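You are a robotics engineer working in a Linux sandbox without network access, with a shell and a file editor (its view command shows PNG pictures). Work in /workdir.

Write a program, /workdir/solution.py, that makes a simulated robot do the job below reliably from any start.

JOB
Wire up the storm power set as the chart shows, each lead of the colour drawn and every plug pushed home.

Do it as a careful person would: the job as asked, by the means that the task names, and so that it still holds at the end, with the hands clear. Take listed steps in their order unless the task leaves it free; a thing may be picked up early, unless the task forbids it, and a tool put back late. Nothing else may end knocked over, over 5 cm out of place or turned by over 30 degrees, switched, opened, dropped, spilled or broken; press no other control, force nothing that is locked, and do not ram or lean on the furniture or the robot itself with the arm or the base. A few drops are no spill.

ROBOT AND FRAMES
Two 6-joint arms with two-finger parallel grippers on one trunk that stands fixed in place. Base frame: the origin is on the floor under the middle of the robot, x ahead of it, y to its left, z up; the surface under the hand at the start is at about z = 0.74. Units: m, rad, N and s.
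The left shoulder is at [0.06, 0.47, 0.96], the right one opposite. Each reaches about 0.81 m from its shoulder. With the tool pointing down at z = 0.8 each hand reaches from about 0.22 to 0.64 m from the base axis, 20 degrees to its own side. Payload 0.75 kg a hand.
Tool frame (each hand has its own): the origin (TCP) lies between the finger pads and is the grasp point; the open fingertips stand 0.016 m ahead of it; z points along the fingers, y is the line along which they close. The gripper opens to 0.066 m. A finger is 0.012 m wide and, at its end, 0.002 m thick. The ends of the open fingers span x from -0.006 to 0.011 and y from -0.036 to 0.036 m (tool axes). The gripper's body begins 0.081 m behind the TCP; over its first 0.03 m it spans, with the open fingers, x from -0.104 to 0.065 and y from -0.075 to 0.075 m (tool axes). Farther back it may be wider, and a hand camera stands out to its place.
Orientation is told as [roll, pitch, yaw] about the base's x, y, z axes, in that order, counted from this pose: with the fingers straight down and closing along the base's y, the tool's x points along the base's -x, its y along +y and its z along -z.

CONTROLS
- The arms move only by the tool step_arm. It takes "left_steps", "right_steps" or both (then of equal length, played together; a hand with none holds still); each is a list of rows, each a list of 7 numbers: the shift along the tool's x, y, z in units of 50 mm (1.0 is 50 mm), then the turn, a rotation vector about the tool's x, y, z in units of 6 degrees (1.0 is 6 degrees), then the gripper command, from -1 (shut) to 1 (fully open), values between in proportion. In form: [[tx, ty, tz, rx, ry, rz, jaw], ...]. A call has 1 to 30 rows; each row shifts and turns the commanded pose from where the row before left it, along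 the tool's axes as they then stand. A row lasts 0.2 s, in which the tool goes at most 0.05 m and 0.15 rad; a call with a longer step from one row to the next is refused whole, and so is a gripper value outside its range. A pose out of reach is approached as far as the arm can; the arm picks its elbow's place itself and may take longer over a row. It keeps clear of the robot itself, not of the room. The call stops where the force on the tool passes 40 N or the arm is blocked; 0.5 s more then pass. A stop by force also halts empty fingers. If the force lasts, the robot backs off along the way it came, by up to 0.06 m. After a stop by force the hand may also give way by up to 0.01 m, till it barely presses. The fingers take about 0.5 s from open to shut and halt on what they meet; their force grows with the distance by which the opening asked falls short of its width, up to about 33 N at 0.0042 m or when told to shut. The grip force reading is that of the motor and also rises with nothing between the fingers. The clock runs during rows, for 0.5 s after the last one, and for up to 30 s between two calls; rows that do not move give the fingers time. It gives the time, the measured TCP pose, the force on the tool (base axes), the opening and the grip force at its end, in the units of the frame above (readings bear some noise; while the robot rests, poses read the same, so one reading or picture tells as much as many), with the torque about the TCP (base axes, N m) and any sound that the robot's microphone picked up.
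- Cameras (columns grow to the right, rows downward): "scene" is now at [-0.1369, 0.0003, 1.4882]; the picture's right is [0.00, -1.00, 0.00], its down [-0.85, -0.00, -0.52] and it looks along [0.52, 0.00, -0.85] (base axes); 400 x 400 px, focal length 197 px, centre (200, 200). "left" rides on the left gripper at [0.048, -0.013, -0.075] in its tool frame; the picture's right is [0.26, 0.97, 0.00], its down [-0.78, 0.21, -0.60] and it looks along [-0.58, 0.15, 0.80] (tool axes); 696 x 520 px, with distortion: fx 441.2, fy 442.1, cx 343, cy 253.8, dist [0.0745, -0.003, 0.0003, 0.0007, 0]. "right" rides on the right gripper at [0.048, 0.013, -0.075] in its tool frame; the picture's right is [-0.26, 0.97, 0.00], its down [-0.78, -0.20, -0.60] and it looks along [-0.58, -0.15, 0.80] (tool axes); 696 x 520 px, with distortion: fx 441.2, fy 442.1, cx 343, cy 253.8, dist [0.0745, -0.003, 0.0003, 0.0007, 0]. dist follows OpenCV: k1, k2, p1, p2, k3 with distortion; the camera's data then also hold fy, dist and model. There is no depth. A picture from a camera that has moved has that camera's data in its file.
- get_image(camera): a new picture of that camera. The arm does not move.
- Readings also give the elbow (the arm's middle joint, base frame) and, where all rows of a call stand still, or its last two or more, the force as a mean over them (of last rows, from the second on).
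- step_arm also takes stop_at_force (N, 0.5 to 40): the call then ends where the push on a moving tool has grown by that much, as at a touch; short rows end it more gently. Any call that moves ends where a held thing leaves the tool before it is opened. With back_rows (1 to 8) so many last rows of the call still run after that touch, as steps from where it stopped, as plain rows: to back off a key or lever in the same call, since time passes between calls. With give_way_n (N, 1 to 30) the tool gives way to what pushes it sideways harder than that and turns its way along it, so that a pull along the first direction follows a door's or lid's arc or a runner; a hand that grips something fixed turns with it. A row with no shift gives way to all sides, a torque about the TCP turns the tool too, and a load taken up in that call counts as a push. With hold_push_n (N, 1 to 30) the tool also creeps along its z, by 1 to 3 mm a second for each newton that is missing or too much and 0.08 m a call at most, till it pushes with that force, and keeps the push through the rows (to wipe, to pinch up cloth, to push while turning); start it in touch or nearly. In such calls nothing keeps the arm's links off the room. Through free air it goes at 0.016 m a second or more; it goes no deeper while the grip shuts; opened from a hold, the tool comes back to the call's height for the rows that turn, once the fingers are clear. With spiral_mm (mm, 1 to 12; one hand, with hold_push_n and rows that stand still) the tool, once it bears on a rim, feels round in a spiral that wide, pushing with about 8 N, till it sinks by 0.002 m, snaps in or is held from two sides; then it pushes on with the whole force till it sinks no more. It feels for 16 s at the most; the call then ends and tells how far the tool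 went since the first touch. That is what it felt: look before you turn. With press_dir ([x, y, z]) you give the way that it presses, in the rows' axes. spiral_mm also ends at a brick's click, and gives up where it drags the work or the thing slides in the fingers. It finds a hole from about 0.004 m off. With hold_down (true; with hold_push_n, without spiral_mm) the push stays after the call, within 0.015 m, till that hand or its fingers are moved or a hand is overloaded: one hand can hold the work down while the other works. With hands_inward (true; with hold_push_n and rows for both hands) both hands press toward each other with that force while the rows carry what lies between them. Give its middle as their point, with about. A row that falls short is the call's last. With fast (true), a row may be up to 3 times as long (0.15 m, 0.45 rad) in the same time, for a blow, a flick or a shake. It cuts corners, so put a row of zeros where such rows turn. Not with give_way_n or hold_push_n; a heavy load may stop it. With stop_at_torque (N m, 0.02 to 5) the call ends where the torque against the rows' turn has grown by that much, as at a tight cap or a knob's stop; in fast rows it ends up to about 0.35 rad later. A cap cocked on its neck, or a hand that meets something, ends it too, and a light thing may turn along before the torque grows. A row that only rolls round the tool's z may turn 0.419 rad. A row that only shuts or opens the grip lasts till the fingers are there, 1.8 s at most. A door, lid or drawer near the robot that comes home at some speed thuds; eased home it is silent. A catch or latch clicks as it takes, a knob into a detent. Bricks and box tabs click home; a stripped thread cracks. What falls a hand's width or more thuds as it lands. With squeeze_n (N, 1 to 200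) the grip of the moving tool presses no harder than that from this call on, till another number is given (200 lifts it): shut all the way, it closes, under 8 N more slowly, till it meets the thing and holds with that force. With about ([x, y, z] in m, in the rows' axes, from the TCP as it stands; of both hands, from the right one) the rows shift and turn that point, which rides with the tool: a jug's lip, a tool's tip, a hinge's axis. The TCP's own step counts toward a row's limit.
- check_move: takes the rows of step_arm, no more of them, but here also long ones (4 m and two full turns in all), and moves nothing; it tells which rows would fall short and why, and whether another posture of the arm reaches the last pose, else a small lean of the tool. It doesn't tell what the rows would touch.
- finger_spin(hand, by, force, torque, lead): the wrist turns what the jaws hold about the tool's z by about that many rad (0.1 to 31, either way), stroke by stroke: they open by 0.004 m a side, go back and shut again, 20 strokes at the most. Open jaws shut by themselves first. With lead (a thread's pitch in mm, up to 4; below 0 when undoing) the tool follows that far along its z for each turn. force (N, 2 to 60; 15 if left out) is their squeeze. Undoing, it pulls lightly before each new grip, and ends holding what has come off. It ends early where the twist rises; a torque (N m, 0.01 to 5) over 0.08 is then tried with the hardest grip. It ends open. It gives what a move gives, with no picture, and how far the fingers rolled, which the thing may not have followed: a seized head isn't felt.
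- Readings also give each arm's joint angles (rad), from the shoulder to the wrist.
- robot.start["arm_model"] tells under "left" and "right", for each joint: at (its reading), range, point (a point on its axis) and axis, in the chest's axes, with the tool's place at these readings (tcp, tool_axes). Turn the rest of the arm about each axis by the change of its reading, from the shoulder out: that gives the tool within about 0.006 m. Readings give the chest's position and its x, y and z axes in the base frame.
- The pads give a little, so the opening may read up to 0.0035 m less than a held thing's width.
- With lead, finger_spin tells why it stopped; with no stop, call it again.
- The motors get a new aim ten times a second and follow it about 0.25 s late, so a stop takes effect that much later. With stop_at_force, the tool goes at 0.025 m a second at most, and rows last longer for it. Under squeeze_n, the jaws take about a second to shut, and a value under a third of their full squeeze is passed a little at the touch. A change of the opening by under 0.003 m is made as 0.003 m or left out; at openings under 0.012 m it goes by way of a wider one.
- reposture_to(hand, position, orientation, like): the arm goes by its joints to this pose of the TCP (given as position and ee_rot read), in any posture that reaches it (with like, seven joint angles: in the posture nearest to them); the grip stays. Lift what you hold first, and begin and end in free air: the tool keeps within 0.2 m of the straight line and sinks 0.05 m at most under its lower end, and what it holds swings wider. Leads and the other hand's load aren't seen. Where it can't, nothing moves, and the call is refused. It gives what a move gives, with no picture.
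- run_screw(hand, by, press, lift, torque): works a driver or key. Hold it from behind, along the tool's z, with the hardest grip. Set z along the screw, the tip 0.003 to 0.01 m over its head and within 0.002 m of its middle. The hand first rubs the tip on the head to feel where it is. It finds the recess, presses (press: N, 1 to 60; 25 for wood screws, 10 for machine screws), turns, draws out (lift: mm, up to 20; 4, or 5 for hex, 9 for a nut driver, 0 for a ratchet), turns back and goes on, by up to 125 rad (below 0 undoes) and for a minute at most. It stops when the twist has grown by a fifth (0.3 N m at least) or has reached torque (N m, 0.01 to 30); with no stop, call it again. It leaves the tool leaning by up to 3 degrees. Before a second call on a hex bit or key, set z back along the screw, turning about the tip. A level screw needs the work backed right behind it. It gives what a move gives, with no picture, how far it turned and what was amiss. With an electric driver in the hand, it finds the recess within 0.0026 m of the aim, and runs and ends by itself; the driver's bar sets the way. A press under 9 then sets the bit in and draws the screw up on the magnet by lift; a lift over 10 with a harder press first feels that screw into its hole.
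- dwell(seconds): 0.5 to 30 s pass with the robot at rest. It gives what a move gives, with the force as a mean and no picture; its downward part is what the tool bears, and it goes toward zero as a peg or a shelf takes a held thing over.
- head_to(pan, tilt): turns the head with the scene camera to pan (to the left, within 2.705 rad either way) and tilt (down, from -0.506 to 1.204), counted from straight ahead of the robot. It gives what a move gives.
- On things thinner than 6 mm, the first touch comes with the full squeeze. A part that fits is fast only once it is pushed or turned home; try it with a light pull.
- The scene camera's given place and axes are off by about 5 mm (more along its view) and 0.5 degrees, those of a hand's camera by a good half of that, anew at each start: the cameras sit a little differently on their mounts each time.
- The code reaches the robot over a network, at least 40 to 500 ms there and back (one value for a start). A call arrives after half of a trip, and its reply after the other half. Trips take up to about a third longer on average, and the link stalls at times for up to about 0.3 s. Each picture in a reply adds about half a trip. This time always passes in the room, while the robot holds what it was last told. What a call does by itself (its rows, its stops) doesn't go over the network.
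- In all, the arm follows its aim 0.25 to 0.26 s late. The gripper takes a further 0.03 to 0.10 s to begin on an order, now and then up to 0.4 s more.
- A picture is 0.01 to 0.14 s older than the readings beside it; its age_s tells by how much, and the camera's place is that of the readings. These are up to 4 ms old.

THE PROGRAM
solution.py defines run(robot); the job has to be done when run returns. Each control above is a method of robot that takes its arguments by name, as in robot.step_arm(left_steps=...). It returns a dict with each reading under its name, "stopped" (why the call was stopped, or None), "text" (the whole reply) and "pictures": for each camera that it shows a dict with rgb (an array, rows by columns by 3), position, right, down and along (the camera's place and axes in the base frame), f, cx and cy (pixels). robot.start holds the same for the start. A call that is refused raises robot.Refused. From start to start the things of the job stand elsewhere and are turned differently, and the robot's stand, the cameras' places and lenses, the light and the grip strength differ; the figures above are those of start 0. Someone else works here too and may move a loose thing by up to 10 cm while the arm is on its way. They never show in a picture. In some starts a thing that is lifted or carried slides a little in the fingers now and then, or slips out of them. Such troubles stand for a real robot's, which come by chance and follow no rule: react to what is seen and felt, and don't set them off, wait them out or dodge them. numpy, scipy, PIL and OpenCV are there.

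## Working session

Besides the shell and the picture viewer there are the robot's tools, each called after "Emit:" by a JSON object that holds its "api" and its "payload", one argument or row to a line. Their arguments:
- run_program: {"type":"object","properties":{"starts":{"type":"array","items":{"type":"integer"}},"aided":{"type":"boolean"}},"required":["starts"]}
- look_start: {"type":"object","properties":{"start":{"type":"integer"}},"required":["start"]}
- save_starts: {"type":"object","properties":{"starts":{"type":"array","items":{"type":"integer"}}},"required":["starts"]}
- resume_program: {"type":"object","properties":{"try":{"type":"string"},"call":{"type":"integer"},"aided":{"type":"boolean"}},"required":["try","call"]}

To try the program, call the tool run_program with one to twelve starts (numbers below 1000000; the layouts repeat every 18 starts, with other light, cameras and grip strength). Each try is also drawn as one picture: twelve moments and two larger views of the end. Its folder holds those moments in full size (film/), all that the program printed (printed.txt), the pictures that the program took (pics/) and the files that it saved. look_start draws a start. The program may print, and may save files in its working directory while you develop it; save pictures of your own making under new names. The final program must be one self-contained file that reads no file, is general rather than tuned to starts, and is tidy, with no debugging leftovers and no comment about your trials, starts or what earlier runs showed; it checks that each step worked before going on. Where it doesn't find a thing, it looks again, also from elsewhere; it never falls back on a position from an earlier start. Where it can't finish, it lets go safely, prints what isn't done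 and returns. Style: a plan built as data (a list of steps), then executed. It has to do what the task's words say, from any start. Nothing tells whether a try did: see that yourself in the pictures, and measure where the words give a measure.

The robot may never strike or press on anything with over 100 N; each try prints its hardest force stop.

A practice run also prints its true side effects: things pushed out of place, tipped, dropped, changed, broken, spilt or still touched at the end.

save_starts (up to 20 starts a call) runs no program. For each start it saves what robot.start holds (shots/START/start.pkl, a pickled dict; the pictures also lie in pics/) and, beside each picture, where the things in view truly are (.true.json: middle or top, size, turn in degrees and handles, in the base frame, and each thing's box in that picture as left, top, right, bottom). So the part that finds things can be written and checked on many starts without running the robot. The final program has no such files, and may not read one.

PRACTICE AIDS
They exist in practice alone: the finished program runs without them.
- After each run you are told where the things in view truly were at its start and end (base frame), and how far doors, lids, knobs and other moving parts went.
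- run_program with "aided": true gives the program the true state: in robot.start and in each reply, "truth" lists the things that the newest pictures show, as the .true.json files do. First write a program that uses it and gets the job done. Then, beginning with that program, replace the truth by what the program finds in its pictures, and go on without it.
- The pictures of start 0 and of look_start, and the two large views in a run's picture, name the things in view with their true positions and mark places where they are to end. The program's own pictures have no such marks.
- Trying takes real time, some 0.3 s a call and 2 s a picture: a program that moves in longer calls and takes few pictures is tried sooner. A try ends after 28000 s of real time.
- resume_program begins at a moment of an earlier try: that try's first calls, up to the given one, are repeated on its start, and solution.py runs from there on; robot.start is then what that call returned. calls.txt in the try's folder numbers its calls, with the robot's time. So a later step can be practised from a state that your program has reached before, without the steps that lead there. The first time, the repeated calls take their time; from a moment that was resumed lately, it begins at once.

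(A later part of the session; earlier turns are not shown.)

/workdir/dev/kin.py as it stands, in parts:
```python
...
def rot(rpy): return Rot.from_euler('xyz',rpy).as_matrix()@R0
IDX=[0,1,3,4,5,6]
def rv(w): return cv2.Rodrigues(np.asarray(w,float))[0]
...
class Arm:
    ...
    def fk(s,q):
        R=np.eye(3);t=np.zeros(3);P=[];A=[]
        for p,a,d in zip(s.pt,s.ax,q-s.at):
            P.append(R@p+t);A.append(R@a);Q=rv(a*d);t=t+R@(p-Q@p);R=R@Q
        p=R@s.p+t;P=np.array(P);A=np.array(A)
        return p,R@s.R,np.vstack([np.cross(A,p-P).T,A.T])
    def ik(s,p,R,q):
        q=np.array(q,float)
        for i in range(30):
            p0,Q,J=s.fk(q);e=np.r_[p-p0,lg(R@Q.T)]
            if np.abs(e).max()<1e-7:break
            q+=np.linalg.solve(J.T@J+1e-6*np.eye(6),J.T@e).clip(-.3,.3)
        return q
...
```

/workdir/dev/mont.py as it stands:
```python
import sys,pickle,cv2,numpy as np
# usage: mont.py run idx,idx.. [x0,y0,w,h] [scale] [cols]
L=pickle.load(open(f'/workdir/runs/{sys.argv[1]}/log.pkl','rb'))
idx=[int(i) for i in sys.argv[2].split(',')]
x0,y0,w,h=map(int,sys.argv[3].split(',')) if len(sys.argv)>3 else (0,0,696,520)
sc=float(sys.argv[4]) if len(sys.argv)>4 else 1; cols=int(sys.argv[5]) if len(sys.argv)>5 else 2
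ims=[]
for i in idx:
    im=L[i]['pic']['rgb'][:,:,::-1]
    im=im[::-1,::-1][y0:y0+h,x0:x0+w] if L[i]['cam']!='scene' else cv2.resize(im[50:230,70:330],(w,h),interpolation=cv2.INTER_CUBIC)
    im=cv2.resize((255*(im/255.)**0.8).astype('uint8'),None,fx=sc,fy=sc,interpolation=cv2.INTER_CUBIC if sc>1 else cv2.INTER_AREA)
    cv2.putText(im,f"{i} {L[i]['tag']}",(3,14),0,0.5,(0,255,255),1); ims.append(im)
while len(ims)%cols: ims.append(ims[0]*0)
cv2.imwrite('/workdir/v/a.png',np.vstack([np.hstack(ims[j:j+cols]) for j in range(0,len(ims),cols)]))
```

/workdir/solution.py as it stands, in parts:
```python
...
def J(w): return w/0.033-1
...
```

View /workdir/v/b.png

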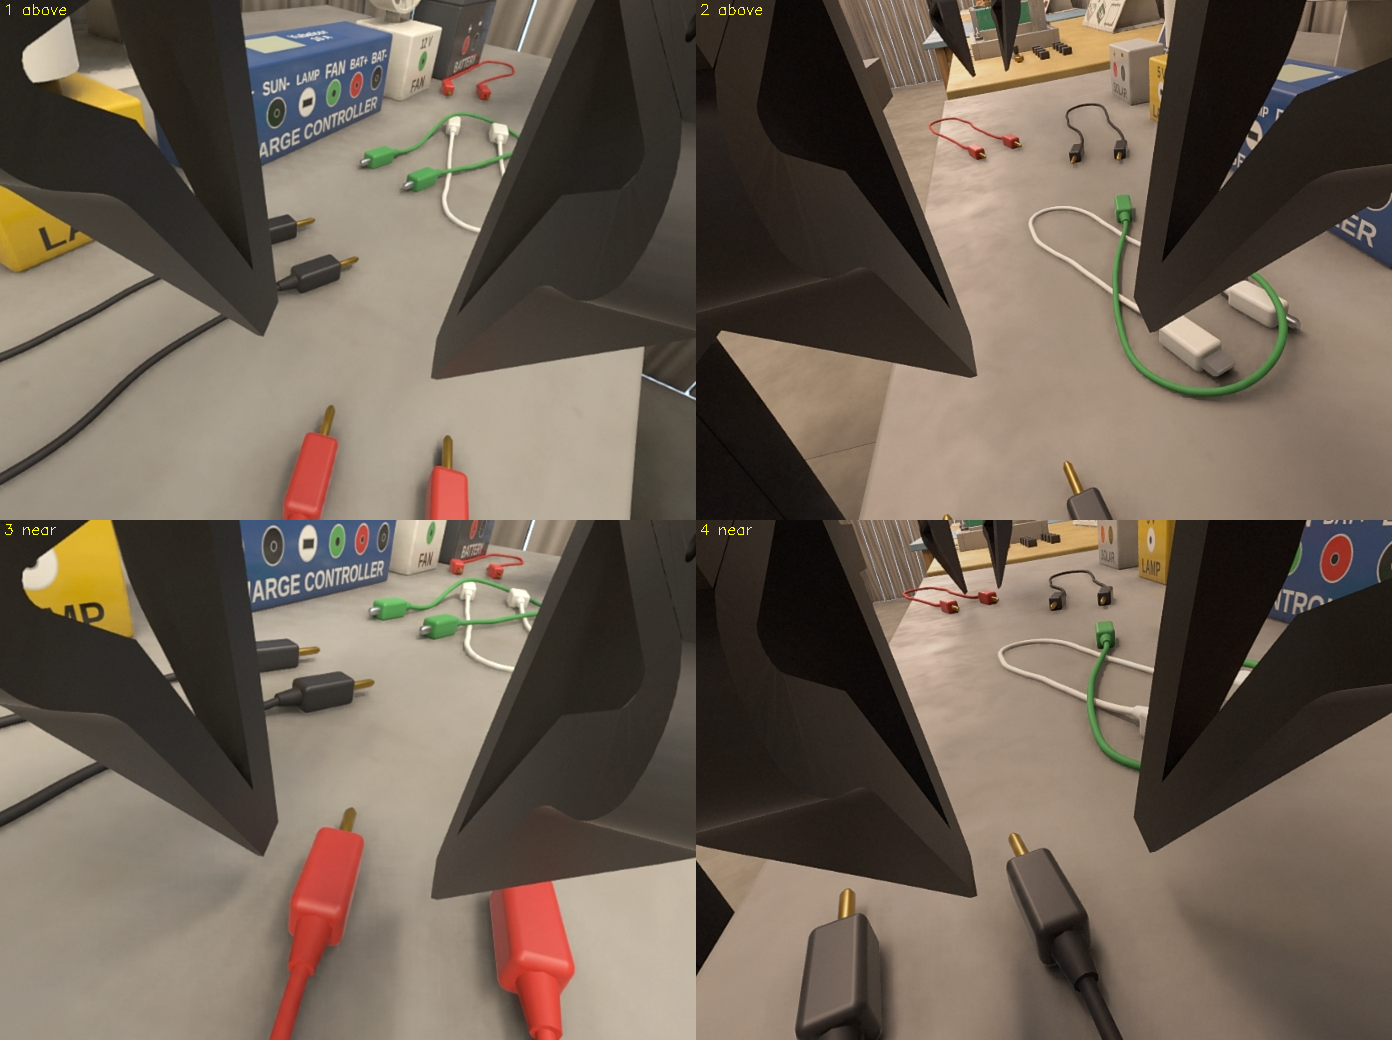

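View /workdir/v/a.png

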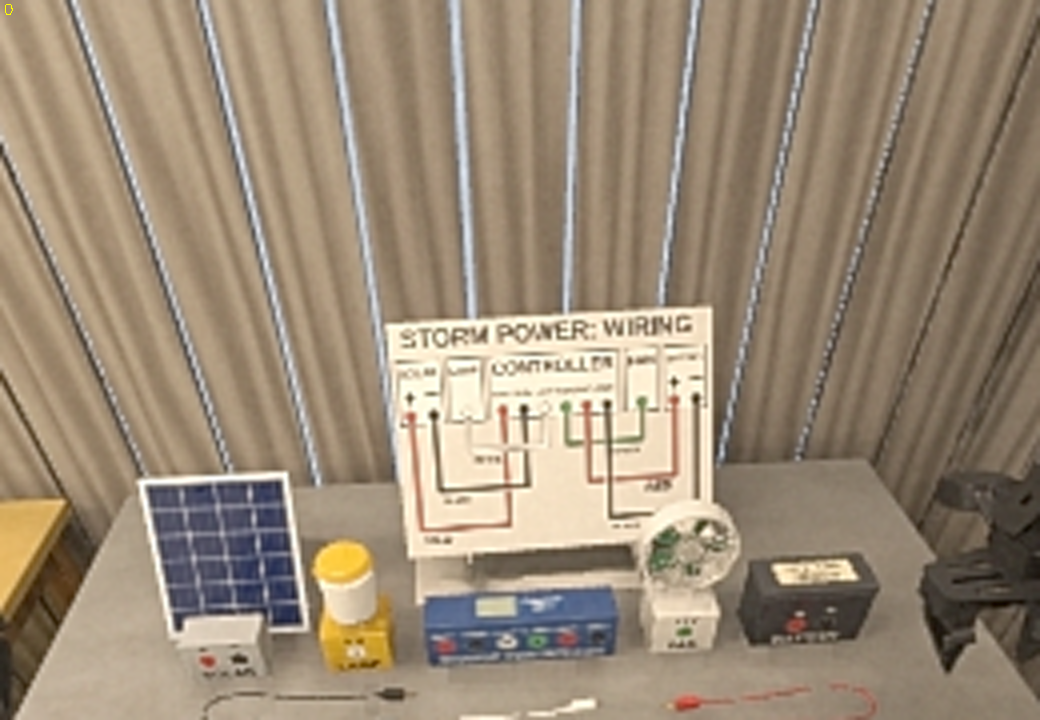

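```bash
cd /workdir/dev; export OPENBLAS_NUM_THREADS=1; cat > t6.py <<'E'
from kin import *
from scipy.optimize import least_squares
np.set_printoptions(precision=2,suppress=True,linewidth=170)
for st in (0,7):
    D=pickle.load(open(f'../runs/009_start{st}/D.pkl','rb')); h='left'; a=Arm(D[0]['r'],h); M=[]
    for d in D:
        if d['tag'] not in('w','lift'): continue
        r=d['r']; p=np.array(r[h+'_position'])
        t=min([t for t in r['truth'] if t['name']=='red plug'],key=lambda t:np.linalg.norm(t['centre']-p))
        q=a.ik(p,rot(r[h+'_ee_rot']),np.array(r[h+'_joint angles'])[IDX]); _,R,J=a.fk(q)
        g=J[2]-0.08*np.cross(J[3:].T,R[:,2])[:,2]
        M.append((q,np.array(t['centre']),np.radians(t['yaw']+90),np.radians(t['tilt']),g,t))
    def res(x,show=False):
        E=[]
        for q,c,yaw,tilt,g,_ in M:
            p,R,_=a.fk(q+x[:6]); d=R@rv([0,x[9],x[10]])@[-1,0,0]
            E.append(np.r_[(p+R@x[6:9]-c)/0.0005,((np.arctan2(d[1],d[0])-yaw+np.pi)%(2*np.pi)-np.pi)/0.02,(np.arcsin(d[2])-(tilt-np.pi/2))/0.006])
        if show: return np.array(E)
        return np.r_[np.ravel(E),x[:6]/0.05,x[6:9]/0.02,x[10]/0.01]
    x0=np.zeros(11);x0[9]=0.35
    s=least_squares(res,x0,x_scale='jac',max_nfev=12);E=res(s.x,True)
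    print(st,s.x*1000)
    for i in range(1,len(M),1 if st==0 else 2): print(M[i][0],np.sign(M[i][0]-M[i-1][0]).astype(int),(M[i][4]*100)[3:],E[i]*[.5,.5,.5,1.15,.34])
print(a.pt,a.ax,a.at,a.rng,a.p)
E
python3 t6.py
```

```text
0 [  5.95   2.44 -16.34 -24.23  44.9   16.41   0.44   2.25  17.92 280.98  -0.67]
[ 0.47  0.13  2.22  0.43  0.6  -1.08] [ 1 -1 -1  1 -1  1] [ 2.   -1.64 -0.  ] [ 0.03 -1.87 -2.   -0.05  3.54]
[ 0.49  0.27  2.08  0.42  0.81 -1.8 ] [ 1  1 -1 -1  1 -1] [ 2.5   0.69 -0.  ] [-0.81 -3.3  -3.03 -0.12  2.67]
[ 0.06  0.33  1.93  0.53  1.11 -2.14] [-1  1 -1  1  1 -1] [ 4.19  3.28 -0.  ] [-1.27 -1.86 -2.07  1.37  1.51]
[-0.14  0.44  2.08  0.73  0.88 -2.29] [-1  1  1  1 -1 -1] [ 3.61  4.17 -0.  ] [ 0.03 -0.33 -2.38  1.09  1.24]
[-0.04  0.05  2.38  0.63  0.79 -1.67] [ 1 -1  1 -1 -1  1] [3.28 2.   0.  ] [ 0.01  0.7  -1.62  2.31  1.25]
[ 0.69 -0.07  2.49 -0.18  0.54  0.2 ] [ 1 -1  1 -1 -1  1] [-0.73 -1.98 -0.  ] [-0.84 -0.58 -1.32  2.21  2.16]
[ 0.9   0.36  2.04 -0.12  0.73  0.77] [ 1  1 -1  1  1  1] [-0.63 -0.04 -0.  ] [-2.46 -0.85 -2.83  2.87  1.79]
[ 0.82  0.36  1.74 -0.09  0.96  0.95] [-1 -1 -1  1  1  1] [-0.76 -0.89 -0.  ] [-2.78  0.06 -1.69  1.21  2.03]
[ 0.82  0.54  1.68 -0.37  0.84  1.27] [ 1  1 -1 -1 -1  1] [-2.59 -0.54 -0.  ] [-2.5   0.75 -1.7   1.62  2.63]
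[ 0.93  0.49  1.9  -0.75  0.66  1.6 ] [ 1 -1  1 -1 -1  1] [-3.39  0.6  -0.  ] [-1.69 -0.67 -0.36 -0.51 -0.88]
[ 0.87 -0.02  2.45 -0.87  0.4   1.4 ] [-1 -1  1 -1 -1 -1] [-2.3  -1.19 -0.  ] [-1.09 -1.87  1.06 -0.1  -0.72]
[ 0.41 -0.02  2.77 -0.96 -0.07  0.72] [-1  1  1 -1 -1 -1] [ 0.26 -3.33 -0.  ] [ 0.41 -1.05 -0.    0.16 -1.83]
[ 0.41 -0.02  2.77 -1.07 -0.07  0.83] [-1 -1  1 -1  1  1] [ 0.26 -2.87 -0.  ] [ 0.99 -0.98 -0.28  0.08 -1.11]
[ 0.4  -0.01  2.77 -1.27 -0.07  0.99] [-1  1 -1 -1 -1  1] [ 0.28 -2.06 -0.  ] [ 0.82 -0.17 -0.55  0.09 -1.63]
[ 0.34  0.34  2.39 -1.54 -0.14  0.93] [-1  1 -1 -1 -1 -1] [ 0.67 -1.68 -0.  ] [ 1.05 -0.42 -1.35 -1.08 -2.02]
[ 0.53  0.2   2.21 -2.44 -0.19  1.91] [ 1 -1 -1 -1 -1  1] [ 0.97  4.34 -0.  ] [ 1.36 -2.27  1.22 -4.09 -1.23]
[ 0.61  0.22  2.21 -1.43 -0.11  1.03] [ 1  1 -1  1  1 -1] [ 0.81 -2.05 -0.  ] [ 0.58 -2.06  1.45 -5.32 -1.3 ]
[ 0.63  0.23  2.21 -1.11 -0.09  0.74] [ 1  1 -1  1  1 -1] [ 0.61 -4.22 -0.  ] [ 0.64 -2.78  1.97 -5.6  -1.02]
[ 0.63  0.23  2.21 -1.31 -0.07  0.97] [ 1 -1 -1 -1  1  1] [ 0.52 -2.61 -0.  ] [ 0.77 -2.4   2.33 -4.54 -1.54]
[ 0.41  0.38  2.09 -3.04 -0.1   2.97] [-1  1 -1 -1 -1  1] [ 0.07  6.4  -0.  ] [ 0.35 -1.3   0.01 -0.56 -1.17]
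[ 0.12  0.37  2.16 -2.49 -0.26  2.6 ] [-1 -1  1  1 -1 -1] [1.06 2.83 0.  ] [-0.4   2.27  0.01  2.44 -1.38]
[ 0.06  0.13  2.49 -2.44 -0.1   2.78] [-1 -1  1  1  1  1] [0.38 3.48 0.  ] [-1.48  2.34  0.66  3.   -3.91]
[ 0.07  0.13  2.5  -2.31 -0.08  2.66] [ 1 -1  1  1  1 -1] [0.34 3.14 0.  ] [-0.92  2.49  1.15  2.74 -4.11]
[ 0.15  0.09  2.52 -2.39 -0.02  2.78] [ 1 -1  1 -1  1  1] [0.1  4.13 0.  ] [-0.43  1.29  1.51  3.46 -4.14]
[ 0.34  0.2   2.21 -2.76 -0.11  3.04] [ 1  1 -1 -1 -1  1] [0.34 6.32 0.  ] [-0.67  0.67  1.71  5.12 -3.94]
[ 0.25  0.54  1.83 -2.26 -0.48  2.09] [-1  1 -1  1 -1 -1] [2.97 0.81 0.  ] [-0.09  0.63  1.44  2.77 -3.91]
[ 0.25  0.45  1.7  -2.74 -0.84  2.09] [ 1 -1 -1 -1 -1  1] [2.96 1.25 0.  ] [-0.45  0.82  1.37  0.87 -4.18]
[ 0.37  0.35  1.95 -2.82 -0.67  1.8 ] [ 1 -1  1 -1  1 -1] [ 1.73  1.61 -0.  ] [ 0.08 -0.82  1.8   0.91 -3.9 ]
[ 0.13  0.35  2.14 -2.67 -0.75  1.08] [-1 -1  1  1 -1 -1] [ 2.26 -1.72 -0.  ] [-0.17 -1.47  0.05  0.6  -4.86]
[-0.29  0.37  1.95 -2.68 -1.17  0.66] [-1  1 -1 -1 -1 -1] [ 3.55 -4.49 -0.  ] [-1.21  0.59  0.28  0.39 -4.63]
[-0.4   0.8   1.54 -2.56 -1.33  0.62] [-1  1 -1  1 -1 -1] [ 4.64 -6.34 -0.  ] [-2.35  0.93 -1.38 -0.14  2.15]
[-0.4   0.77  1.61 -2.32 -1.17  0.81] [-1 -1  1  1  1  1] [ 5.57 -5.74 -0.  ] [-1.94  1.79 -0.04 -0.67  3.28]
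[-0.16  0.39  1.98 -2.3  -0.82  1.4 ] [ 1 -1  1  1  1  1] [ 4.56 -2.48  0.  ] [-0.13  2.23  1.24  1.49  4.17]
[ 0.38  0.34  2.13 -2.75 -0.42  2.69] [ 1 -1  1 -1  1  1] [1.17 2.53 0.  ] [-0.55  0.26  1.12  1.15  4.03]
[ 0.41  0.29  2.11 -2.87 -0.57  3.05] [ 1 -1 -1 -1 -1  1] [1.16 1.79 0.  ] [-0.51 -0.18  0.46  0.01  3.85]
[ 0.4   0.29  2.1  -2.84 -0.57  3.06] [-1 -1 -1  1  1  1] [1.31 1.94 0.  ] [-0.6   0.27  0.29  0.2   3.72]
[ 0.4   0.38  2.03 -2.8  -0.43  3.06] [ 1  1 -1  1  1  1] [1.1  3.22 0.  ] [-0.36  0.6   0.97  1.61  4.09]
[ 0.08  0.35  2.   -2.38 -0.49  2.3 ] [-1 -1 -1  1 -1 -1] [2.8  1.44 0.  ] [-0.78  2.4   1.65  2.83  3.99]
[-0.26  0.52  1.99 -2.06 -0.67  1.38] [-1  1 -1  1 -1 -1] [ 3.86 -3.36  0.  ] [-0.96  3.   -0.03  3.12  0.97]
[-0.44  0.67  1.75 -2.48 -1.05  1.15] [-1  1 -1 -1 -1 -1] [ 4.21 -4.71  0.  ] [-1.08  2.71 -0.95  3.76  0.09]
[-0.34  0.52  1.75 -2.77 -1.16  1.  ] [ 1 -1 -1 -1 -1 -1] [ 3.01 -3.62  0.  ] [-1.33  2.1   0.04  1.74 -0.47]
7 [ -5.14  -0.78  -3.16   0.75  16.17  -3.46  -3.87   0.11  15.77 326.47   0.14]
[ 0.63  0.32  1.93  0.42  0.79 -1.31] [ 1 -1 -1 -1  1  1] [ 2.68 -0.75 -0.  ] [-0.52 -0.38 -0.58  0.57  0.01]
[ 0.06  0.32  1.94  0.53  1.12 -2.13] [-1  1 -1  1  1 -1] [ 4.18  3.24 -0.  ] [-1.63  0.39 -1.09  0.73 -0.91]
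[-0.03  0.04  2.38  0.62  0.8  -1.65] [ 1 -1  1 -1 -1  1] [ 3.3   1.91 -0.  ] [-1.    0.25 -0.91  1.29  0.09]
[ 0.9   0.36  2.04 -0.12  0.75  0.78] [ 1  1 -1  1  1  1] [-0.67  0.04 -0.  ] [-1.19 -0.34 -1.07  1.3   0.03]
[ 0.83  0.54  1.67 -0.38  0.85  1.27] [ 1  1 -1 -1 -1  1] [-2.67 -0.48 -0.  ] [ 0.29  0.01 -1.17  0.64  0.26]
[ 0.87 -0.04  2.44 -0.81  0.41  1.33] [-1 -1  1 -1 -1 -1] [-2.35 -1.55 -0.  ] [-0.2  -0.96  0.06 -0.05 -0.45]
[ 0.51 -0.05  2.74 -0.75  0.02  0.66] [-1  1  1 -1 -1  1] [-0.06 -3.7  -0.  ] [ 0.31 -0.56  1.16 -0.48  0.13]
[ 0.51 -0.01  2.72 -0.76  0.01  0.64] [-1  1 -1  1 -1 -1] [-0.05 -3.54 -0.  ] [ 0.74 -0.01  0.74 -0.17  0.22]
[ 0.81  0.05  2.35 -1.85  0.22  1.95] [ 1  1 -1 -1 -1  1] [-1.68  4.09 -0.  ] [ 0.25 -0.31  1.08 -2.92  0.36]
[ 0.87 -0.01  2.26 -0.97  0.59  1.79] [-1 -1 -1  1  1 -1] [-4.27 -0.18 -0.  ] [-0.49  0.22  0.35  3.35  0.34]
[ 0.78 -0.15  2.81 -0.95  0.27  2.72] [ 1 -1  1 -1 -1  1] [-1.2 -0.3 -0. ] [-0.27 -1.4  -0.74 -3.56 -0.16]
[ 0.87 -0.06  2.78 -1.13  0.31  3.03] [ 1  1 -1 -1  1  1] [-1.37  1.36 -0.  ] [-0.94 -0.88 -0.95 -3.41  0.26]
[ 0.71  0.01  2.16 -0.84  0.64  2.02] [-1  1 -1 -1 -1 -1] [-4.37 -1.28 -0.  ] [ 0.05  0.29 -0.    4.88 -0.41]
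[ 0.34  0.07  2.    0.29  0.61 -0.17] [-1 -1 -1  1  1 -1] [ 1.68 -5.06 -0.  ] [-0.23  0.22  0.94  0.78  0.31]
[ 0.54  0.01  2.4   0.72  0.4  -1.19] [-1 -1  1  1 -1 -1] [ 2.07 -2.09 -0.  ] [-0.02 -1.56 -0.1  -0.69 -0.36]
[-0.52  0.34  2.72  1.47  0.91 -3.06] [-1  1 -1  1  1 -1] [ 0.72  9.37 -0.  ] [-0.43  1.62 -1.39 -0.62  0.11]
[ 0.18 -0.25  2.67  1.43  0.26 -1.38] [ 1 -1 -1 -1 -1  1] [ 2.01  1.22 -0.  ] [-0.07  0.06  1.61  5.33  0.16]
[0.68 0.07 1.96 0.03 0.77 1.31] [ 1 -1 -1  1  1  1] [ 0.23 -3.94 -0.  ] [ 0.15  0.83  0.27 -5.02  0.38]
[ 0.52  0.26  1.88 -0.29  0.66  1.8 ] [-1  1 -1 -1 -1  1] [-1.76 -3.67 -0.  ] [-0.64  2.    0.5  -3.49  0.04]
[ 0.69 -0.09  2.79 -1.76  0.45  3.04] [ 1 -1  1 -1 -1  1] [-2.18  5.56 -0.  ] [ 0.02 -0.78 -0.1   5.65  0.11]
[ 0.41 -0.43  2.68 -0.13  0.41  0.66] [-1 -1 -1  1 -1 -1] [-0.5  -5.59 -0.  ] [-0.99  0.36  0.34  0.83 -0.09]
[[0.06 0.47 0.91]
 [0.06 0.47 0.96]
 [0.12 0.4  1.25]
 [0.25 0.24 1.25]
 [0.31 0.17 1.25]
 [0.31 0.17 1.15]] [[ 0.    0.   -1.  ]
 [ 0.77  0.64  0.  ]
 [ 0.77  0.64  0.  ]
 [-0.64  0.77 -0.  ]
 [ 0.77  0.64  0.  ]
 [ 0.01 -0.01  1.  ]] [ 0.88  0.12  1.44 -0.    1.59  0.87] [[-3.05  3.05]
 [-1.82  1.22]
 [ 0.03  3.11]
 [-3.05  3.05]
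 [-1.83  2.2 ]
 [-3.05  3.05]] [0.31 0.17 1.05]
```

```bash
cd /workdir; python3 dev/mont.py 009_start7 7,9,12,14,16,18,8,10,13,15,17,19 230,220,240,300 1 6; cp v/a.png v/b.png;  python3 dev/mont.py 009_start0 7,9,12,14,16,18,8,10,13,15,17,19 230,220,240,300 1 6; python3 -c "
import cv2,numpy as np
cv2.imwrite('v/a.png',np.vstack([cv2.imread('v/b.png'),cv2.imread('v/a.png')]))"
```

```text
(no output)
```

View /workdir/v/a.png

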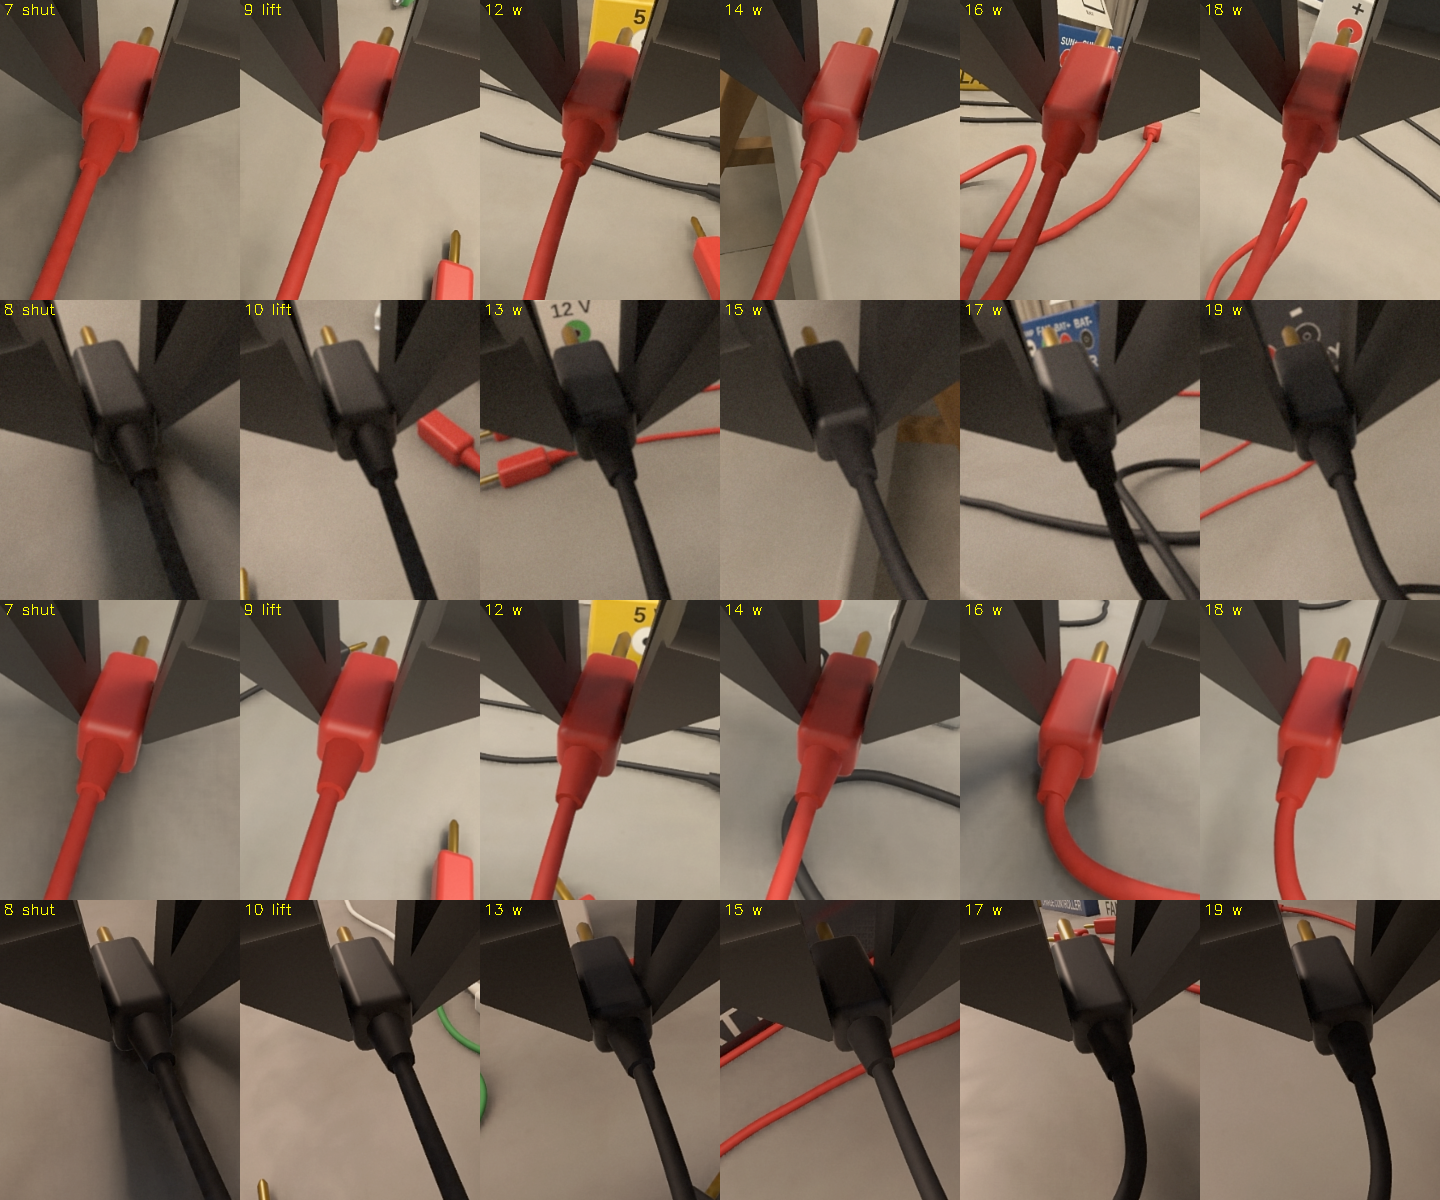

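```bash
cd /workdir/dev; export OPENBLAS_NUM_THREADS=1; cat > t6.py <<'E'
from kin import *
from scipy.optimize import least_squares
np.set_printoptions(precision=2,suppress=True,linewidth=170)
for st in (7,4):
    D=pickle.load(open(f'../runs/009_start{st}/D.pkl','rb')); h='left'; a=Arm(D[0]['r'],h); M=[]
    for d in D:
        if d['tag'] not in('w','lift'): continue
        r=d['r']; p=np.array(r[h+'_position'])
        t=min([t for t in r['truth'] if t['name']=='red plug'],key=lambda t:np.linalg.norm(t['centre']-p))
        q=a.ik(p,rot(r[h+'_ee_rot']),np.array(r[h+'_joint angles'])[IDX]); _,R,J=a.fk(q)
        M.append((q,np.array(t['centre']),np.radians(t['yaw']+90),np.radians(t['tilt']),R,t,d))
    def res(x,show=False):
        E=[]
        for q,c,yaw,tilt,g,_,_ in M:
            p,R,_=a.fk(q+x[:6]); d=R@rv([0,x[9],x[10]])@[-1,0,0]
            E.append(np.r_[(p+R@x[6:9]-c)/0.0005,((np.arctan2(d[1],d[0])-yaw+np.pi)%(2*np.pi)-np.pi)/0.04,(np.arcsin(d[2])-(tilt-np.pi/2))/0.006])
        if show: return np.array(E)
        return np.r_[np.ravel(E),x[:6]/0.05,x[6:9]/0.02,x[10]/0.01]
    x0=np.zeros(11);x0[9]=0.35
    s=least_squares(res,x0,x_scale='jac',max_nfev=12);E=res(s.x,True)
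    print(st,s.x*1000)
    for i in range(1,len(M)): print(i,M[i][0][3:],(M[i][0]-M[i-1][0])[3:],'Ry_z %.3f'%M[i][4][2,1],'yaw %.1f'%(E[i][3]*2.29),E[i][:3]*.5,M[i][6]['r']['left_wrist_torque'])
E
python3 t6.py
```

```text
7 [ -5.18  -0.86  -3.13   0.84  16.15  -0.88  -3.87   0.09  15.79 326.08   0.04]
1 [ 0.42  0.79 -1.31] [-0.  0.  0.] Ry_z -0.023 yaw 0.7 [-0.52 -0.38 -0.57] [-0.1, -0.13, 0.06]
2 [ 0.42  0.81 -1.79] [ 0.    0.02 -0.48] Ry_z -0.010 yaw -0.3 [-0.93 -0.6  -1.05] [-0.07, -0.11, 0.11]
3 [ 0.53  1.12 -2.13] [ 0.11  0.3  -0.34] Ry_z -0.023 yaw 0.9 [-1.63  0.39 -1.08] [0.06, -0.11, 0.03]
4 [ 0.72  0.88 -2.27] [ 0.2  -0.23 -0.14] Ry_z -0.009 yaw 0.7 [-1.    1.27 -0.98] [-0.1, 0.1, -0.08]
5 [ 0.62  0.8  -1.65] [-0.11 -0.08  0.62] Ry_z -0.131 yaw 1.4 [-1.    0.25 -0.91] [-0.1, 0.13, -0.02]
6 [-0.2   0.55  0.22] [-0.82 -0.26  1.87] Ry_z 0.090 yaw 0.8 [-0.68 -0.28 -0.53] [-0.12, -0.1, -0.08]
7 [-0.12  0.75  0.78] [0.08 0.2  0.56] Ry_z 0.061 yaw 1.4 [-1.19 -0.35 -1.07] [-0.11, -0.1, -0.04]
8 [-0.09  0.98  0.96] [0.03 0.23 0.18] Ry_z -0.007 yaw 0.3 [-0.93  0.14 -0.91] [-0.09, -0.1, -0.05]
9 [-0.38  0.85  1.27] [-0.28 -0.13  0.31] Ry_z 0.049 yaw 0.8 [ 0.29  0.01 -1.17] [0.09, 0.12, 0.07]
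10 [-0.73  0.67  1.59] [-0.36 -0.19  0.32] Ry_z 0.037 yaw -0.2 [-0.33  0.57 -0.76] [-0.05, 0.03, 0.03]
11 [-0.81  0.41  1.33] [-0.07 -0.25 -0.26] Ry_z -0.009 yaw 0.1 [-0.2  -0.96  0.05] [0.13, 0.0, 0.09]
12 [-0.73  0.02  0.64] [ 0.08 -0.4  -0.69] Ry_z 0.046 yaw -0.3 [0.57 0.22 0.44] [0.13, 0.04, 0.08]
13 [-0.75  0.02  0.66] [-0.02 -0.    0.02] Ry_z 0.046 yaw -0.3 [ 0.31 -0.55  1.15] [0.14, 0.04, 0.06]
14 [-0.81  0.01  0.72] [-0.07 -0.    0.06] Ry_z 0.048 yaw -0.7 [ 0.2  -0.32  0.83] [0.12, 0.08, 0.09]
15 [-0.76  0.01  0.64] [ 0.05 -0.   -0.08] Ry_z 0.059 yaw -0.0 [ 0.74 -0.    0.73] [0.14, 0.03, 0.09]
16 [-0.28  0.25  0.12] [ 0.49  0.23 -0.52] Ry_z 0.136 yaw -2.0 [-0.35  0.24 -0.11] [-0.11, -0.08, -0.06]
17 [-1.85  0.22  1.95] [-1.57 -0.03  1.82] Ry_z 0.082 yaw -2.7 [ 0.26 -0.3   1.08] [-0.09, 0.12, -0.1]
18 [-1.78  0.52  2.28] [0.07 0.3  0.33] Ry_z 0.012 yaw -0.5 [ 0.57 -0.01  1.11] [-0.02, 0.1, -0.12]
19 [-0.97  0.59  1.79] [ 0.81  0.07 -0.49] Ry_z -0.151 yaw 3.5 [-0.49  0.22  0.35] [-0.1, 0.03, -0.1]
20 [-0.82  0.41  2.1 ] [ 0.14 -0.18  0.31] Ry_z -0.274 yaw 1.2 [-0.05 -0.09 -0.46] [0.14, 0.03, 0.03]
21 [-0.95  0.27  2.72] [-0.12 -0.15  0.62] Ry_z -0.354 yaw -3.4 [-0.26 -1.4  -0.75] [0.14, -0.04, 0.06]
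22 [-0.94  0.27  2.71] [ 0.01  0.   -0.01] Ry_z -0.352 yaw -3.2 [ 0.16 -0.99 -0.78] [0.1, -0.05, 0.0]
23 [-1.13  0.31  3.03] [-0.2   0.04  0.32] Ry_z -0.359 yaw -3.2 [-0.93 -0.88 -0.95] [-0.09, 0.04, -0.07]
24 [-0.79  0.74  2.54] [ 0.35  0.43 -0.49] Ry_z -0.347 yaw 1.6 [-0.93 -0.47  0.09] [-0.15, 0.0, -0.05]
25 [-0.84  0.64  2.02] [-0.05 -0.11 -0.52] Ry_z -0.364 yaw 5.0 [ 0.05  0.3  -0.  ] [0.11, 0.02, 0.07]
26 [0.02 0.11 0.58] [ 0.86 -0.53 -1.44] Ry_z -0.369 yaw 5.3 [0.45 1.45 0.11] [0.09, 0.11, -0.03]
27 [ 0.29  0.61 -0.17] [ 0.27  0.49 -0.75] Ry_z -0.172 yaw 0.9 [-0.24  0.22  0.95] [-0.08, -0.13, 0.06]
28 [ 0.06  0.59 -0.24] [-0.22 -0.01 -0.06] Ry_z 0.050 yaw -0.7 [-0.24 -0.26  0.37] [0.05, 0.13, 0.04]
29 [ 0.72  0.4  -1.19] [ 0.66 -0.19 -0.95] Ry_z -0.004 yaw -0.5 [-0.02 -1.56 -0.1 ] [0.01, 0.08, -0.03]
30 [ 1.07  0.76 -2.07] [ 0.35  0.35 -0.89] Ry_z 0.034 yaw -1.2 [-0.19 -0.66  0.78] [-0.02, -0.01, 0.02]
31 [ 1.47  0.91 -3.06] [ 0.41  0.15 -0.99] Ry_z 0.014 yaw -0.4 [-0.41  1.62 -1.4 ] [0.12, 0.08, 0.03]
32 [ 1.79  0.9  -2.88] [ 0.32 -0.01  0.18] Ry_z -0.056 yaw 1.8 [ 0.7   1.63 -0.18] [-0.13, -0.07, -0.06]
33 [ 1.43  0.26 -1.38] [-0.35 -0.64  1.5 ] Ry_z -0.227 yaw 5.5 [-0.06  0.07  1.61] [-0.07, 0.01, -0.11]
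34 [-0.2   0.45  1.09] [-1.64  0.19  2.47] Ry_z -0.301 yaw 0.2 [0.15 0.19 0.38] [-0.07, -0.08, -0.01]
35 [0.03 0.77 1.31] [0.23 0.33 0.22] Ry_z -0.325 yaw -4.8 [0.15 0.82 0.28] [-0.05, -0.12, 0.0]
36 [0.   0.75 1.53] [-0.03 -0.02  0.22] Ry_z -0.362 yaw -7.0 [-0.56  1.11  0.62] [0.05, 0.09, 0.02]
37 [-0.29  0.66  1.8 ] [-0.29 -0.09  0.27] Ry_z -0.352 yaw -3.3 [-0.63  2.    0.51] [0.07, 0.14, 0.04]
38 [-0.69  0.56  2.  ] [-0.4  -0.11  0.2 ] Ry_z -0.376 yaw 1.9 [-0.5   1.14  0.29] [0.03, 0.04, 0.03]
39 [-1.76  0.45  3.04] [-1.07 -0.1   1.04] Ry_z -0.370 yaw 5.8 [ 0.02 -0.77 -0.11] [-0.11, 0.1, -0.03]
40 [-1.8   0.45  3.06] [-0.04 -0.    0.02] Ry_z -0.358 yaw 4.9 [ 0.1  -0.46  0.23] [0.05, -0.07, 0.08]
41 [-0.13  0.41  0.66] [ 1.66 -0.05 -2.4 ] Ry_z -0.203 yaw 1.0 [-0.99  0.35  0.34] [-0.06, -0.13, -0.04]
4 [-46.25  -1.76 -18.37  86.82  57.77  -0.32  -4.59   1.38  20.23 359.52   0.01]
1 [ 0.43  0.68 -1.17] [ 0. -0. -0.] Ry_z -0.022 yaw 2.6 [ 0.97 -1.64 -2.82] [-0.06, -0.07, 0.04]
2 [ 0.41  0.81 -1.79] [-0.01  0.14 -0.62] Ry_z 0.017 yaw 1.6 [-0.57 -1.56 -2.02] [0.0, -0.16, 0.08]
3 [ 0.52  1.12 -2.12] [ 0.11  0.31 -0.33] Ry_z -0.033 yaw 2.4 [-2.21 -0.11 -0.42] [0.12, -0.14, 0.03]
4 [ 0.71  0.89 -2.27] [ 0.19 -0.24 -0.15] Ry_z -0.016 yaw 2.6 [-1.4   1.76 -0.94] [-0.05, 0.13, -0.1]
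5 [ 0.61  0.81 -1.65] [-0.1  -0.08  0.62] Ry_z -0.133 yaw 3.3 [-1.71  0.66 -0.67] [-0.08, 0.02, -0.01]
6 [-0.2   0.55  0.22] [-0.81 -0.26  1.87] Ry_z 0.089 yaw 2.7 [-0.85 -0.86 -0.89] [-0.13, -0.08, -0.01]
7 [-0.12  0.74  0.79] [0.07 0.19 0.56] Ry_z 0.063 yaw 3.2 [-0.58 -0.31 -2.58] [-0.08, -0.11, -0.06]
8 [-0.09  0.97  0.95] [0.04 0.23 0.17] Ry_z -0.011 yaw 1.7 [-0.69  0.47 -2.29] [-0.07, -0.12, -0.04]
9 [-0.37  0.85  1.26] [-0.28 -0.12  0.31] Ry_z 0.047 yaw 2.6 [-0.08  2.6  -1.86] [0.04, 0.05, 0.07]
10 [-0.73  0.67  1.58] [-0.36 -0.18  0.32] Ry_z 0.044 yaw 1.8 [ 1.14  1.16 -1.8 ] [0.08, 0.06, 0.08]
11 [-0.81  0.41  1.33] [-0.08 -0.26 -0.25] Ry_z -0.009 yaw 2.3 [-0.31 -1.22 -0.  ] [0.14, 0.01, 0.08]
12 [-0.57  0.02  0.48] [ 0.25 -0.39 -0.86] Ry_z 0.047 yaw 2.0 [ 1.28 -0.4   3.36] [0.11, 0.04, 0.1]
13 [-0.63  0.02  0.54] [-0.06  0.    0.06] Ry_z 0.051 yaw 1.8 [2.32 0.79 3.93] [-0.11, -0.01, -0.06]
14 [ 0.27  0.15 -0.56] [ 0.9   0.13 -1.09] Ry_z 0.065 yaw 1.9 [ 0.37  2.71 -1.1 ] [-0.03, -0.14, 0.0]
15 [ 0.71  0.18 -1.33] [ 0.44  0.04 -0.77] Ry_z 0.140 yaw 2.3 [ 0.66  2.53 -0.53] [0.05, -0.16, 0.06]
16 [ 0.39  0.29 -0.93] [-0.32  0.11  0.4 ] Ry_z 0.204 yaw -0.0 [ 2.31  0.74 -0.54] [-0.09, -0.1, 0.08]
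17 [ 2.32  0.09 -2.63] [ 1.93 -0.2  -1.7 ] Ry_z 0.172 yaw -1.5 [ 1.28 -1.23 -0.37] [-0.08, -0.02, -0.11]
18 [ 2.85  0.09 -3.1 ] [ 0.53  0.   -0.47] Ry_z 0.160 yaw -1.8 [ 3.07 -0.71  0.64] [-0.16, -0.07, -0.09]
19 [ 2.87 -0.35 -2.77] [ 0.02 -0.44  0.33] Ry_z -0.002 yaw 2.1 [-4.36 -5.74 -0.66] [-0.1, -0.13, -0.05]
20 [ 2.96 -0.41 -2.54] [ 0.08 -0.06  0.23] Ry_z -0.129 yaw 3.5 [-1.1   2.6  -0.12] [-0.05, -0.09, -0.03]
21 [ 2.97 -0.4  -2.5 ] [0.01 0.01 0.04] Ry_z -0.117 yaw 1.9 [-1.45  1.99  0.35] [1.28, -0.4, -1.32]
22 [ 2.69 -0.47 -1.74] [-0.28 -0.07  0.76] Ry_z -0.181 yaw 1.5 [-3.2   0.11 -0.44] [-0.11, -0.08, -0.01]
23 [ 1.68 -0.51 -0.26] [-1.01 -0.04  1.48] Ry_z -0.251 yaw 3.2 [-1.13 -0.45 -2.17] [-0.14, 0.11, 0.0]
24 [ 1.99 -0.84 -0.62] [ 0.31 -0.34 -0.36] Ry_z -0.202 yaw 6.4 [-1.11 -0.21 -0.72] [-0.11, 0.01, -0.14]
25 [ 1.98 -0.78 -1.15] [-0.    0.06 -0.53] Ry_z -0.114 yaw 6.6 [ 0.94  2.27 -0.5 ] [0.08, -0.03, 0.12]
26 [ 2.34 -0.34 -2.06] [ 0.36  0.44 -0.91] Ry_z -0.018 yaw 4.3 [ 1.23  2.69 -0.28] [0.16, 0.02, 0.08]
27 [ 2.87 -0.73 -3.03] [ 0.53 -0.38 -0.98] Ry_z 0.201 yaw 0.5 [0.93 1.85 0.04] [-0.06, -0.11, -0.03]
28 [ 2.82 -0.73 -3.05] [-0.05 -0.   -0.01] Ry_z 0.252 yaw -0.2 [1.88 1.69 0.31] [0.0, 0.06, 0.05]
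29 [ 2.81 -0.69 -3.05] [-0.01  0.04  0.  ] Ry_z 0.251 yaw 0.7 [ 1.21  1.27 -0.09] [0.04, 0.14, 0.12]
30 [ 2.69 -0.34 -2.98] [-0.12  0.35  0.07] Ry_z 0.264 yaw -2.3 [-0.45 -2.87 -0.16] [-0.07, 0.15, 0.25]
31 [ 2.59  0.11 -2.94] [-0.11  0.45  0.04] Ry_z 0.205 yaw -4.7 [-5.69 -7.02 -0.75] [-0.25, 0.27, 0.38]
32 [ 2.6   0.12 -3.07] [ 0.01  0.01 -0.13] Ry_z 0.279 yaw -6.1 [-1.4  -2.94  0.76] [0.12, 0.08, 0.09]
33 [ 2.65  0.07 -3.06] [ 0.05 -0.05  0.01] Ry_z 0.255 yaw -4.7 [2.76 1.08 3.56] [-0.09, -0.06, -0.06]
34 [ 2.68  0.06 -3.08] [ 0.03 -0.01 -0.01] Ry_z 0.246 yaw -3.9 [4.72 2.23 4.76] [-0.09, -0.08, 0.01]
35 [ 2.71 -0.35 -2.55] [ 0.03 -0.41  0.53] Ry_z 0.006 yaw 0.3 [-11.74 -11.33  -4.27] [-0.08, -0.09, -0.04]
36 [ 2.76 -0.34 -2.36] [0.05 0.01 0.19] Ry_z -0.175 yaw 6.0 [-4.12 -4.53 -0.56] [-0.1, -0.05, -0.07]
37 [ 1.77 -0.23 -1.3 ] [-0.99  0.11  1.06] Ry_z -0.225 yaw 11.3 [0.71 0.51 0.58] [0.01, 0.03, 0.06]
38 [-0.89 -0.16  1.01] [-2.66  0.07  2.31] Ry_z -0.175 yaw 11.5 [-1.79  0.59  3.77] [0.09, 0.05, 0.07]
39 [-1.11 -0.74  0.59] [-0.22 -0.58 -0.42] Ry_z 0.015 yaw 1.0 [-1.71  3.48  3.96] [0.05, 0.12, 0.12]
40 [-1.8  -0.93  0.5 ] [-0.69 -0.19 -0.08] Ry_z 0.211 yaw -8.1 [-2.28  3.19  3.12] [0.07, 0.02, 0.14]
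41 [-2.23 -0.86  0.55] [-0.43  0.07  0.04] Ry_z 0.422 yaw -5.4 [-2.67  2.79  2.91] [-0.11, 0.03, -0.03]
```

```bash
cd /workdir/dev; export OPENBLAS_NUM_THREADS=1
cat > t7.py <<'E'
from kin import *
np.set_printoptions(precision=2,suppress=True,linewidth=170)
for st in (0,20,40):
  D=pickle.load(open(f'../runs/006_start{st}/D.pkl','rb'))
  for h in ('left','right'):
    a=Arm(D[0]['r'],h); E=[];T=[];G=[];S=[];qp=None
    for d in D[1:]:
        r=d['r']; q=a.ik(np.array(r[h+'_position']),rot(r[h+'_ee_rot']),np.array(r[h+'_joint angles'])[IDX])
        qc=a.ik(*d['cmd'][h],q); p,R,J=a.fk(q)
        w=np.r_[r.get(h+'_mean force',r[h+'_contact_force']),r[h+'_wrist_torque']]
        if qp is not None and abs(qc-q).max()<0.08 and abs(q[4])>0.2:
            E.append(qc-q);T.append(-J.T@w);S.append(q-qp);G.append(q)
        qp=q
    E,T,S,G=map(np.array,(E,T,S,G)); print(st,h,len(E))
    for j in range(6):
        A=np.c_[T[:,j],np.ones(len(E))]; c=np.linalg.lstsq(A,E[:,j],rcond=None)[0]
        up=S[:,j]>0.01; dn=S[:,j]<-0.01
        print('  j',j,'K %.0f off %.1f res %.1f'%(1/c[0],c[1]*1e3,(A@c-E[:,j]).std()*1e3),'up %.1f+-%.1f dn %.1f+-%.1f'%(E[up,j].mean()*1e3,E[up,j].std()*1e3,E[dn,j].mean()*1e3,E[dn,j].std()*1e3),'tau up %.2f dn %.2f'%(T[up,j].mean(),T[dn,j].mean()))
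E
python3 t7.py; grep -h "text\|Refus" ../runs/00[78]*/printed.txt | head
```

```text
0 left 70
  j 0 K 340 off -0.3 res 3.4 up 3.8+-2.7 dn -3.4+-1.8 tau up 0.09 dn -0.01
  j 1 K 123 off -20.8 res 13.8 up -1.9+-3.2 dn -42.3+-3.2 tau up 0.17 dn -0.57
  j 2 K 182 off -6.6 res 3.4 up 1.8+-3.0 dn -18.3+-5.6 tau up 1.48 dn -1.95
  j 3 K -133 off -0.8 res 4.0 up 2.0+-4.0 dn -4.8+-4.3 tau up -0.07 dn 0.05
  j 4 K -475 off 1.2 res 4.9 up 8.3+-3.7 dn -3.1+-3.8 tau up -0.57 dn 0.57
  j 5 K -28 off -0.9 res 5.1 up 2.2+-5.4 dn -5.1+-5.7 tau up -0.01 dn 0.00
0 right 70
  j 0 K 93 off 0.7 res 3.0 up 5.4+-2.6 dn -4.1+-3.4 tau up 0.24 dn -0.28
  j 1 K 128 off -14.1 res 11.8 up -0.8+-2.1 dn -31.4+-2.2 tau up 0.02 dn -0.37
  j 2 K 184 off -5.1 res 2.6 up 3.2+-2.3 dn -15.4+-2.8 tau up 1.43 dn -1.68
  j 3 K -61 off -1.7 res 6.6 up 6.8+-8.2 dn -4.4+-6.4 tau up -0.02 dn 0.01
  j 4 K -200 off -1.7 res 4.4 up 6.2+-4.3 dn -5.1+-3.0 tau up -0.52 dn 0.47
  j 5 K -7 off 2.6 res 7.1 up 7.7+-6.6 dn -5.8+-8.7 tau up -0.01 dn 0.02
20 left 70
  j 0 K 548 off -0.5 res 2.9 up 3.4+-1.9 dn -3.3+-1.4 tau up 0.06 dn -0.03
  j 1 K 133 off -21.6 res 12.5 up -3.8+-2.3 dn -40.0+-1.8 tau up -0.15 dn -0.27
  j 2 K 193 off -5.6 res 3.2 up 2.0+-2.3 dn -15.5+-4.7 tau up 1.41 dn -1.79
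  j 3 K -118 off -0.6 res 4.8 up 4.3+-3.7 dn -7.4+-4.0 tau up -0.06 dn 0.02
  j 4 K -360 off 0.9 res 4.5 up 6.4+-3.8 dn -1.6+-2.3 tau up -0.54 dn 0.41
  j 5 K -27 off -2.2 res 5.4 up 3.0+-4.9 dn -6.9+-4.3 tau up -0.01 dn 0.01
20 right 70
  j 0 K 143 off 0.2 res 3.3 up 3.1+-2.9 dn -4.1+-2.7 tau up 0.11 dn -0.18
  j 1 K 94 off -14.4 res 11.7 up -1.1+-2.1 dn -33.8+-2.3 tau up -0.02 dn -0.38
  j 2 K 199 off -4.3 res 3.3 up 4.1+-4.0 dn -13.9+-2.9 tau up 1.45 dn -1.73
  j 3 K -27 off -1.5 res 7.6 up 8.9+-8.2 dn -5.4+-7.6 tau up -0.02 dn -0.02
  j 4 K -247 off -1.0 res 4.8 up 4.6+-4.7 dn -3.7+-5.8 tau up -0.58 dn 0.42
  j 5 K -68 off 1.4 res 9.8 up 6.8+-8.8 dn -8.7+-9.5 tau up -0.02 dn 0.01
40 left 70
  j 0 K 472 off 0.3 res 2.7 up 3.4+-1.9 dn -2.0+-2.1 tau up 0.13 dn 0.08
  j 1 K 96 off -21.5 res 12.1 up -5.3+-2.3 dn -43.1+-2.0 tau up 0.17 dn -0.51
  j 2 K 178 off -3.7 res 3.1 up 3.4+-2.9 dn -12.7+-3.8 tau up 1.22 dn -1.60
  j 3 K -97 off -3.8 res 5.4 up 3.9+-4.7 dn -6.3+-4.4 tau up -0.02 dn 0.02
  j 4 K -299 off -0.8 res 4.9 up 6.4+-3.4 dn -4.5+-3.5 tau up -0.33 dn 0.42
  j 5 K -22 off 2.3 res 5.5 up 5.3+-4.1 dn -5.6+-5.5 tau up -0.02 dn 0.01
40 right 70
  j 0 K 118 off 0.0 res 3.1 up 3.6+-2.3 dn -3.7+-1.9 tau up 0.22 dn -0.13
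  j 1 K 67 off -15.0 res 11.5 up 0.8+-3.3 dn -35.1+-4.3 tau up 0.10 dn -0.47
  j 2 K 222 off -3.8 res 3.3 up 3.0+-3.8 dn -11.0+-2.6 tau up 1.28 dn -1.26
  j 3 K 96 off -0.9 res 7.2 up 6.3+-7.4 dn -5.4+-8.0 tau up 0.00 dn -0.02
  j 4 K -245 off -1.9 res 3.9 up 3.5+-3.3 dn -4.9+-3.4 tau up -0.44 dn 0.37
  j 5 K -8 off 2.3 res 8.5 up 8.7+-7.5 dn -4.9+-8.6 tau up -0.01 dn 0.01
Refused: it found no way there; nothing moved
```

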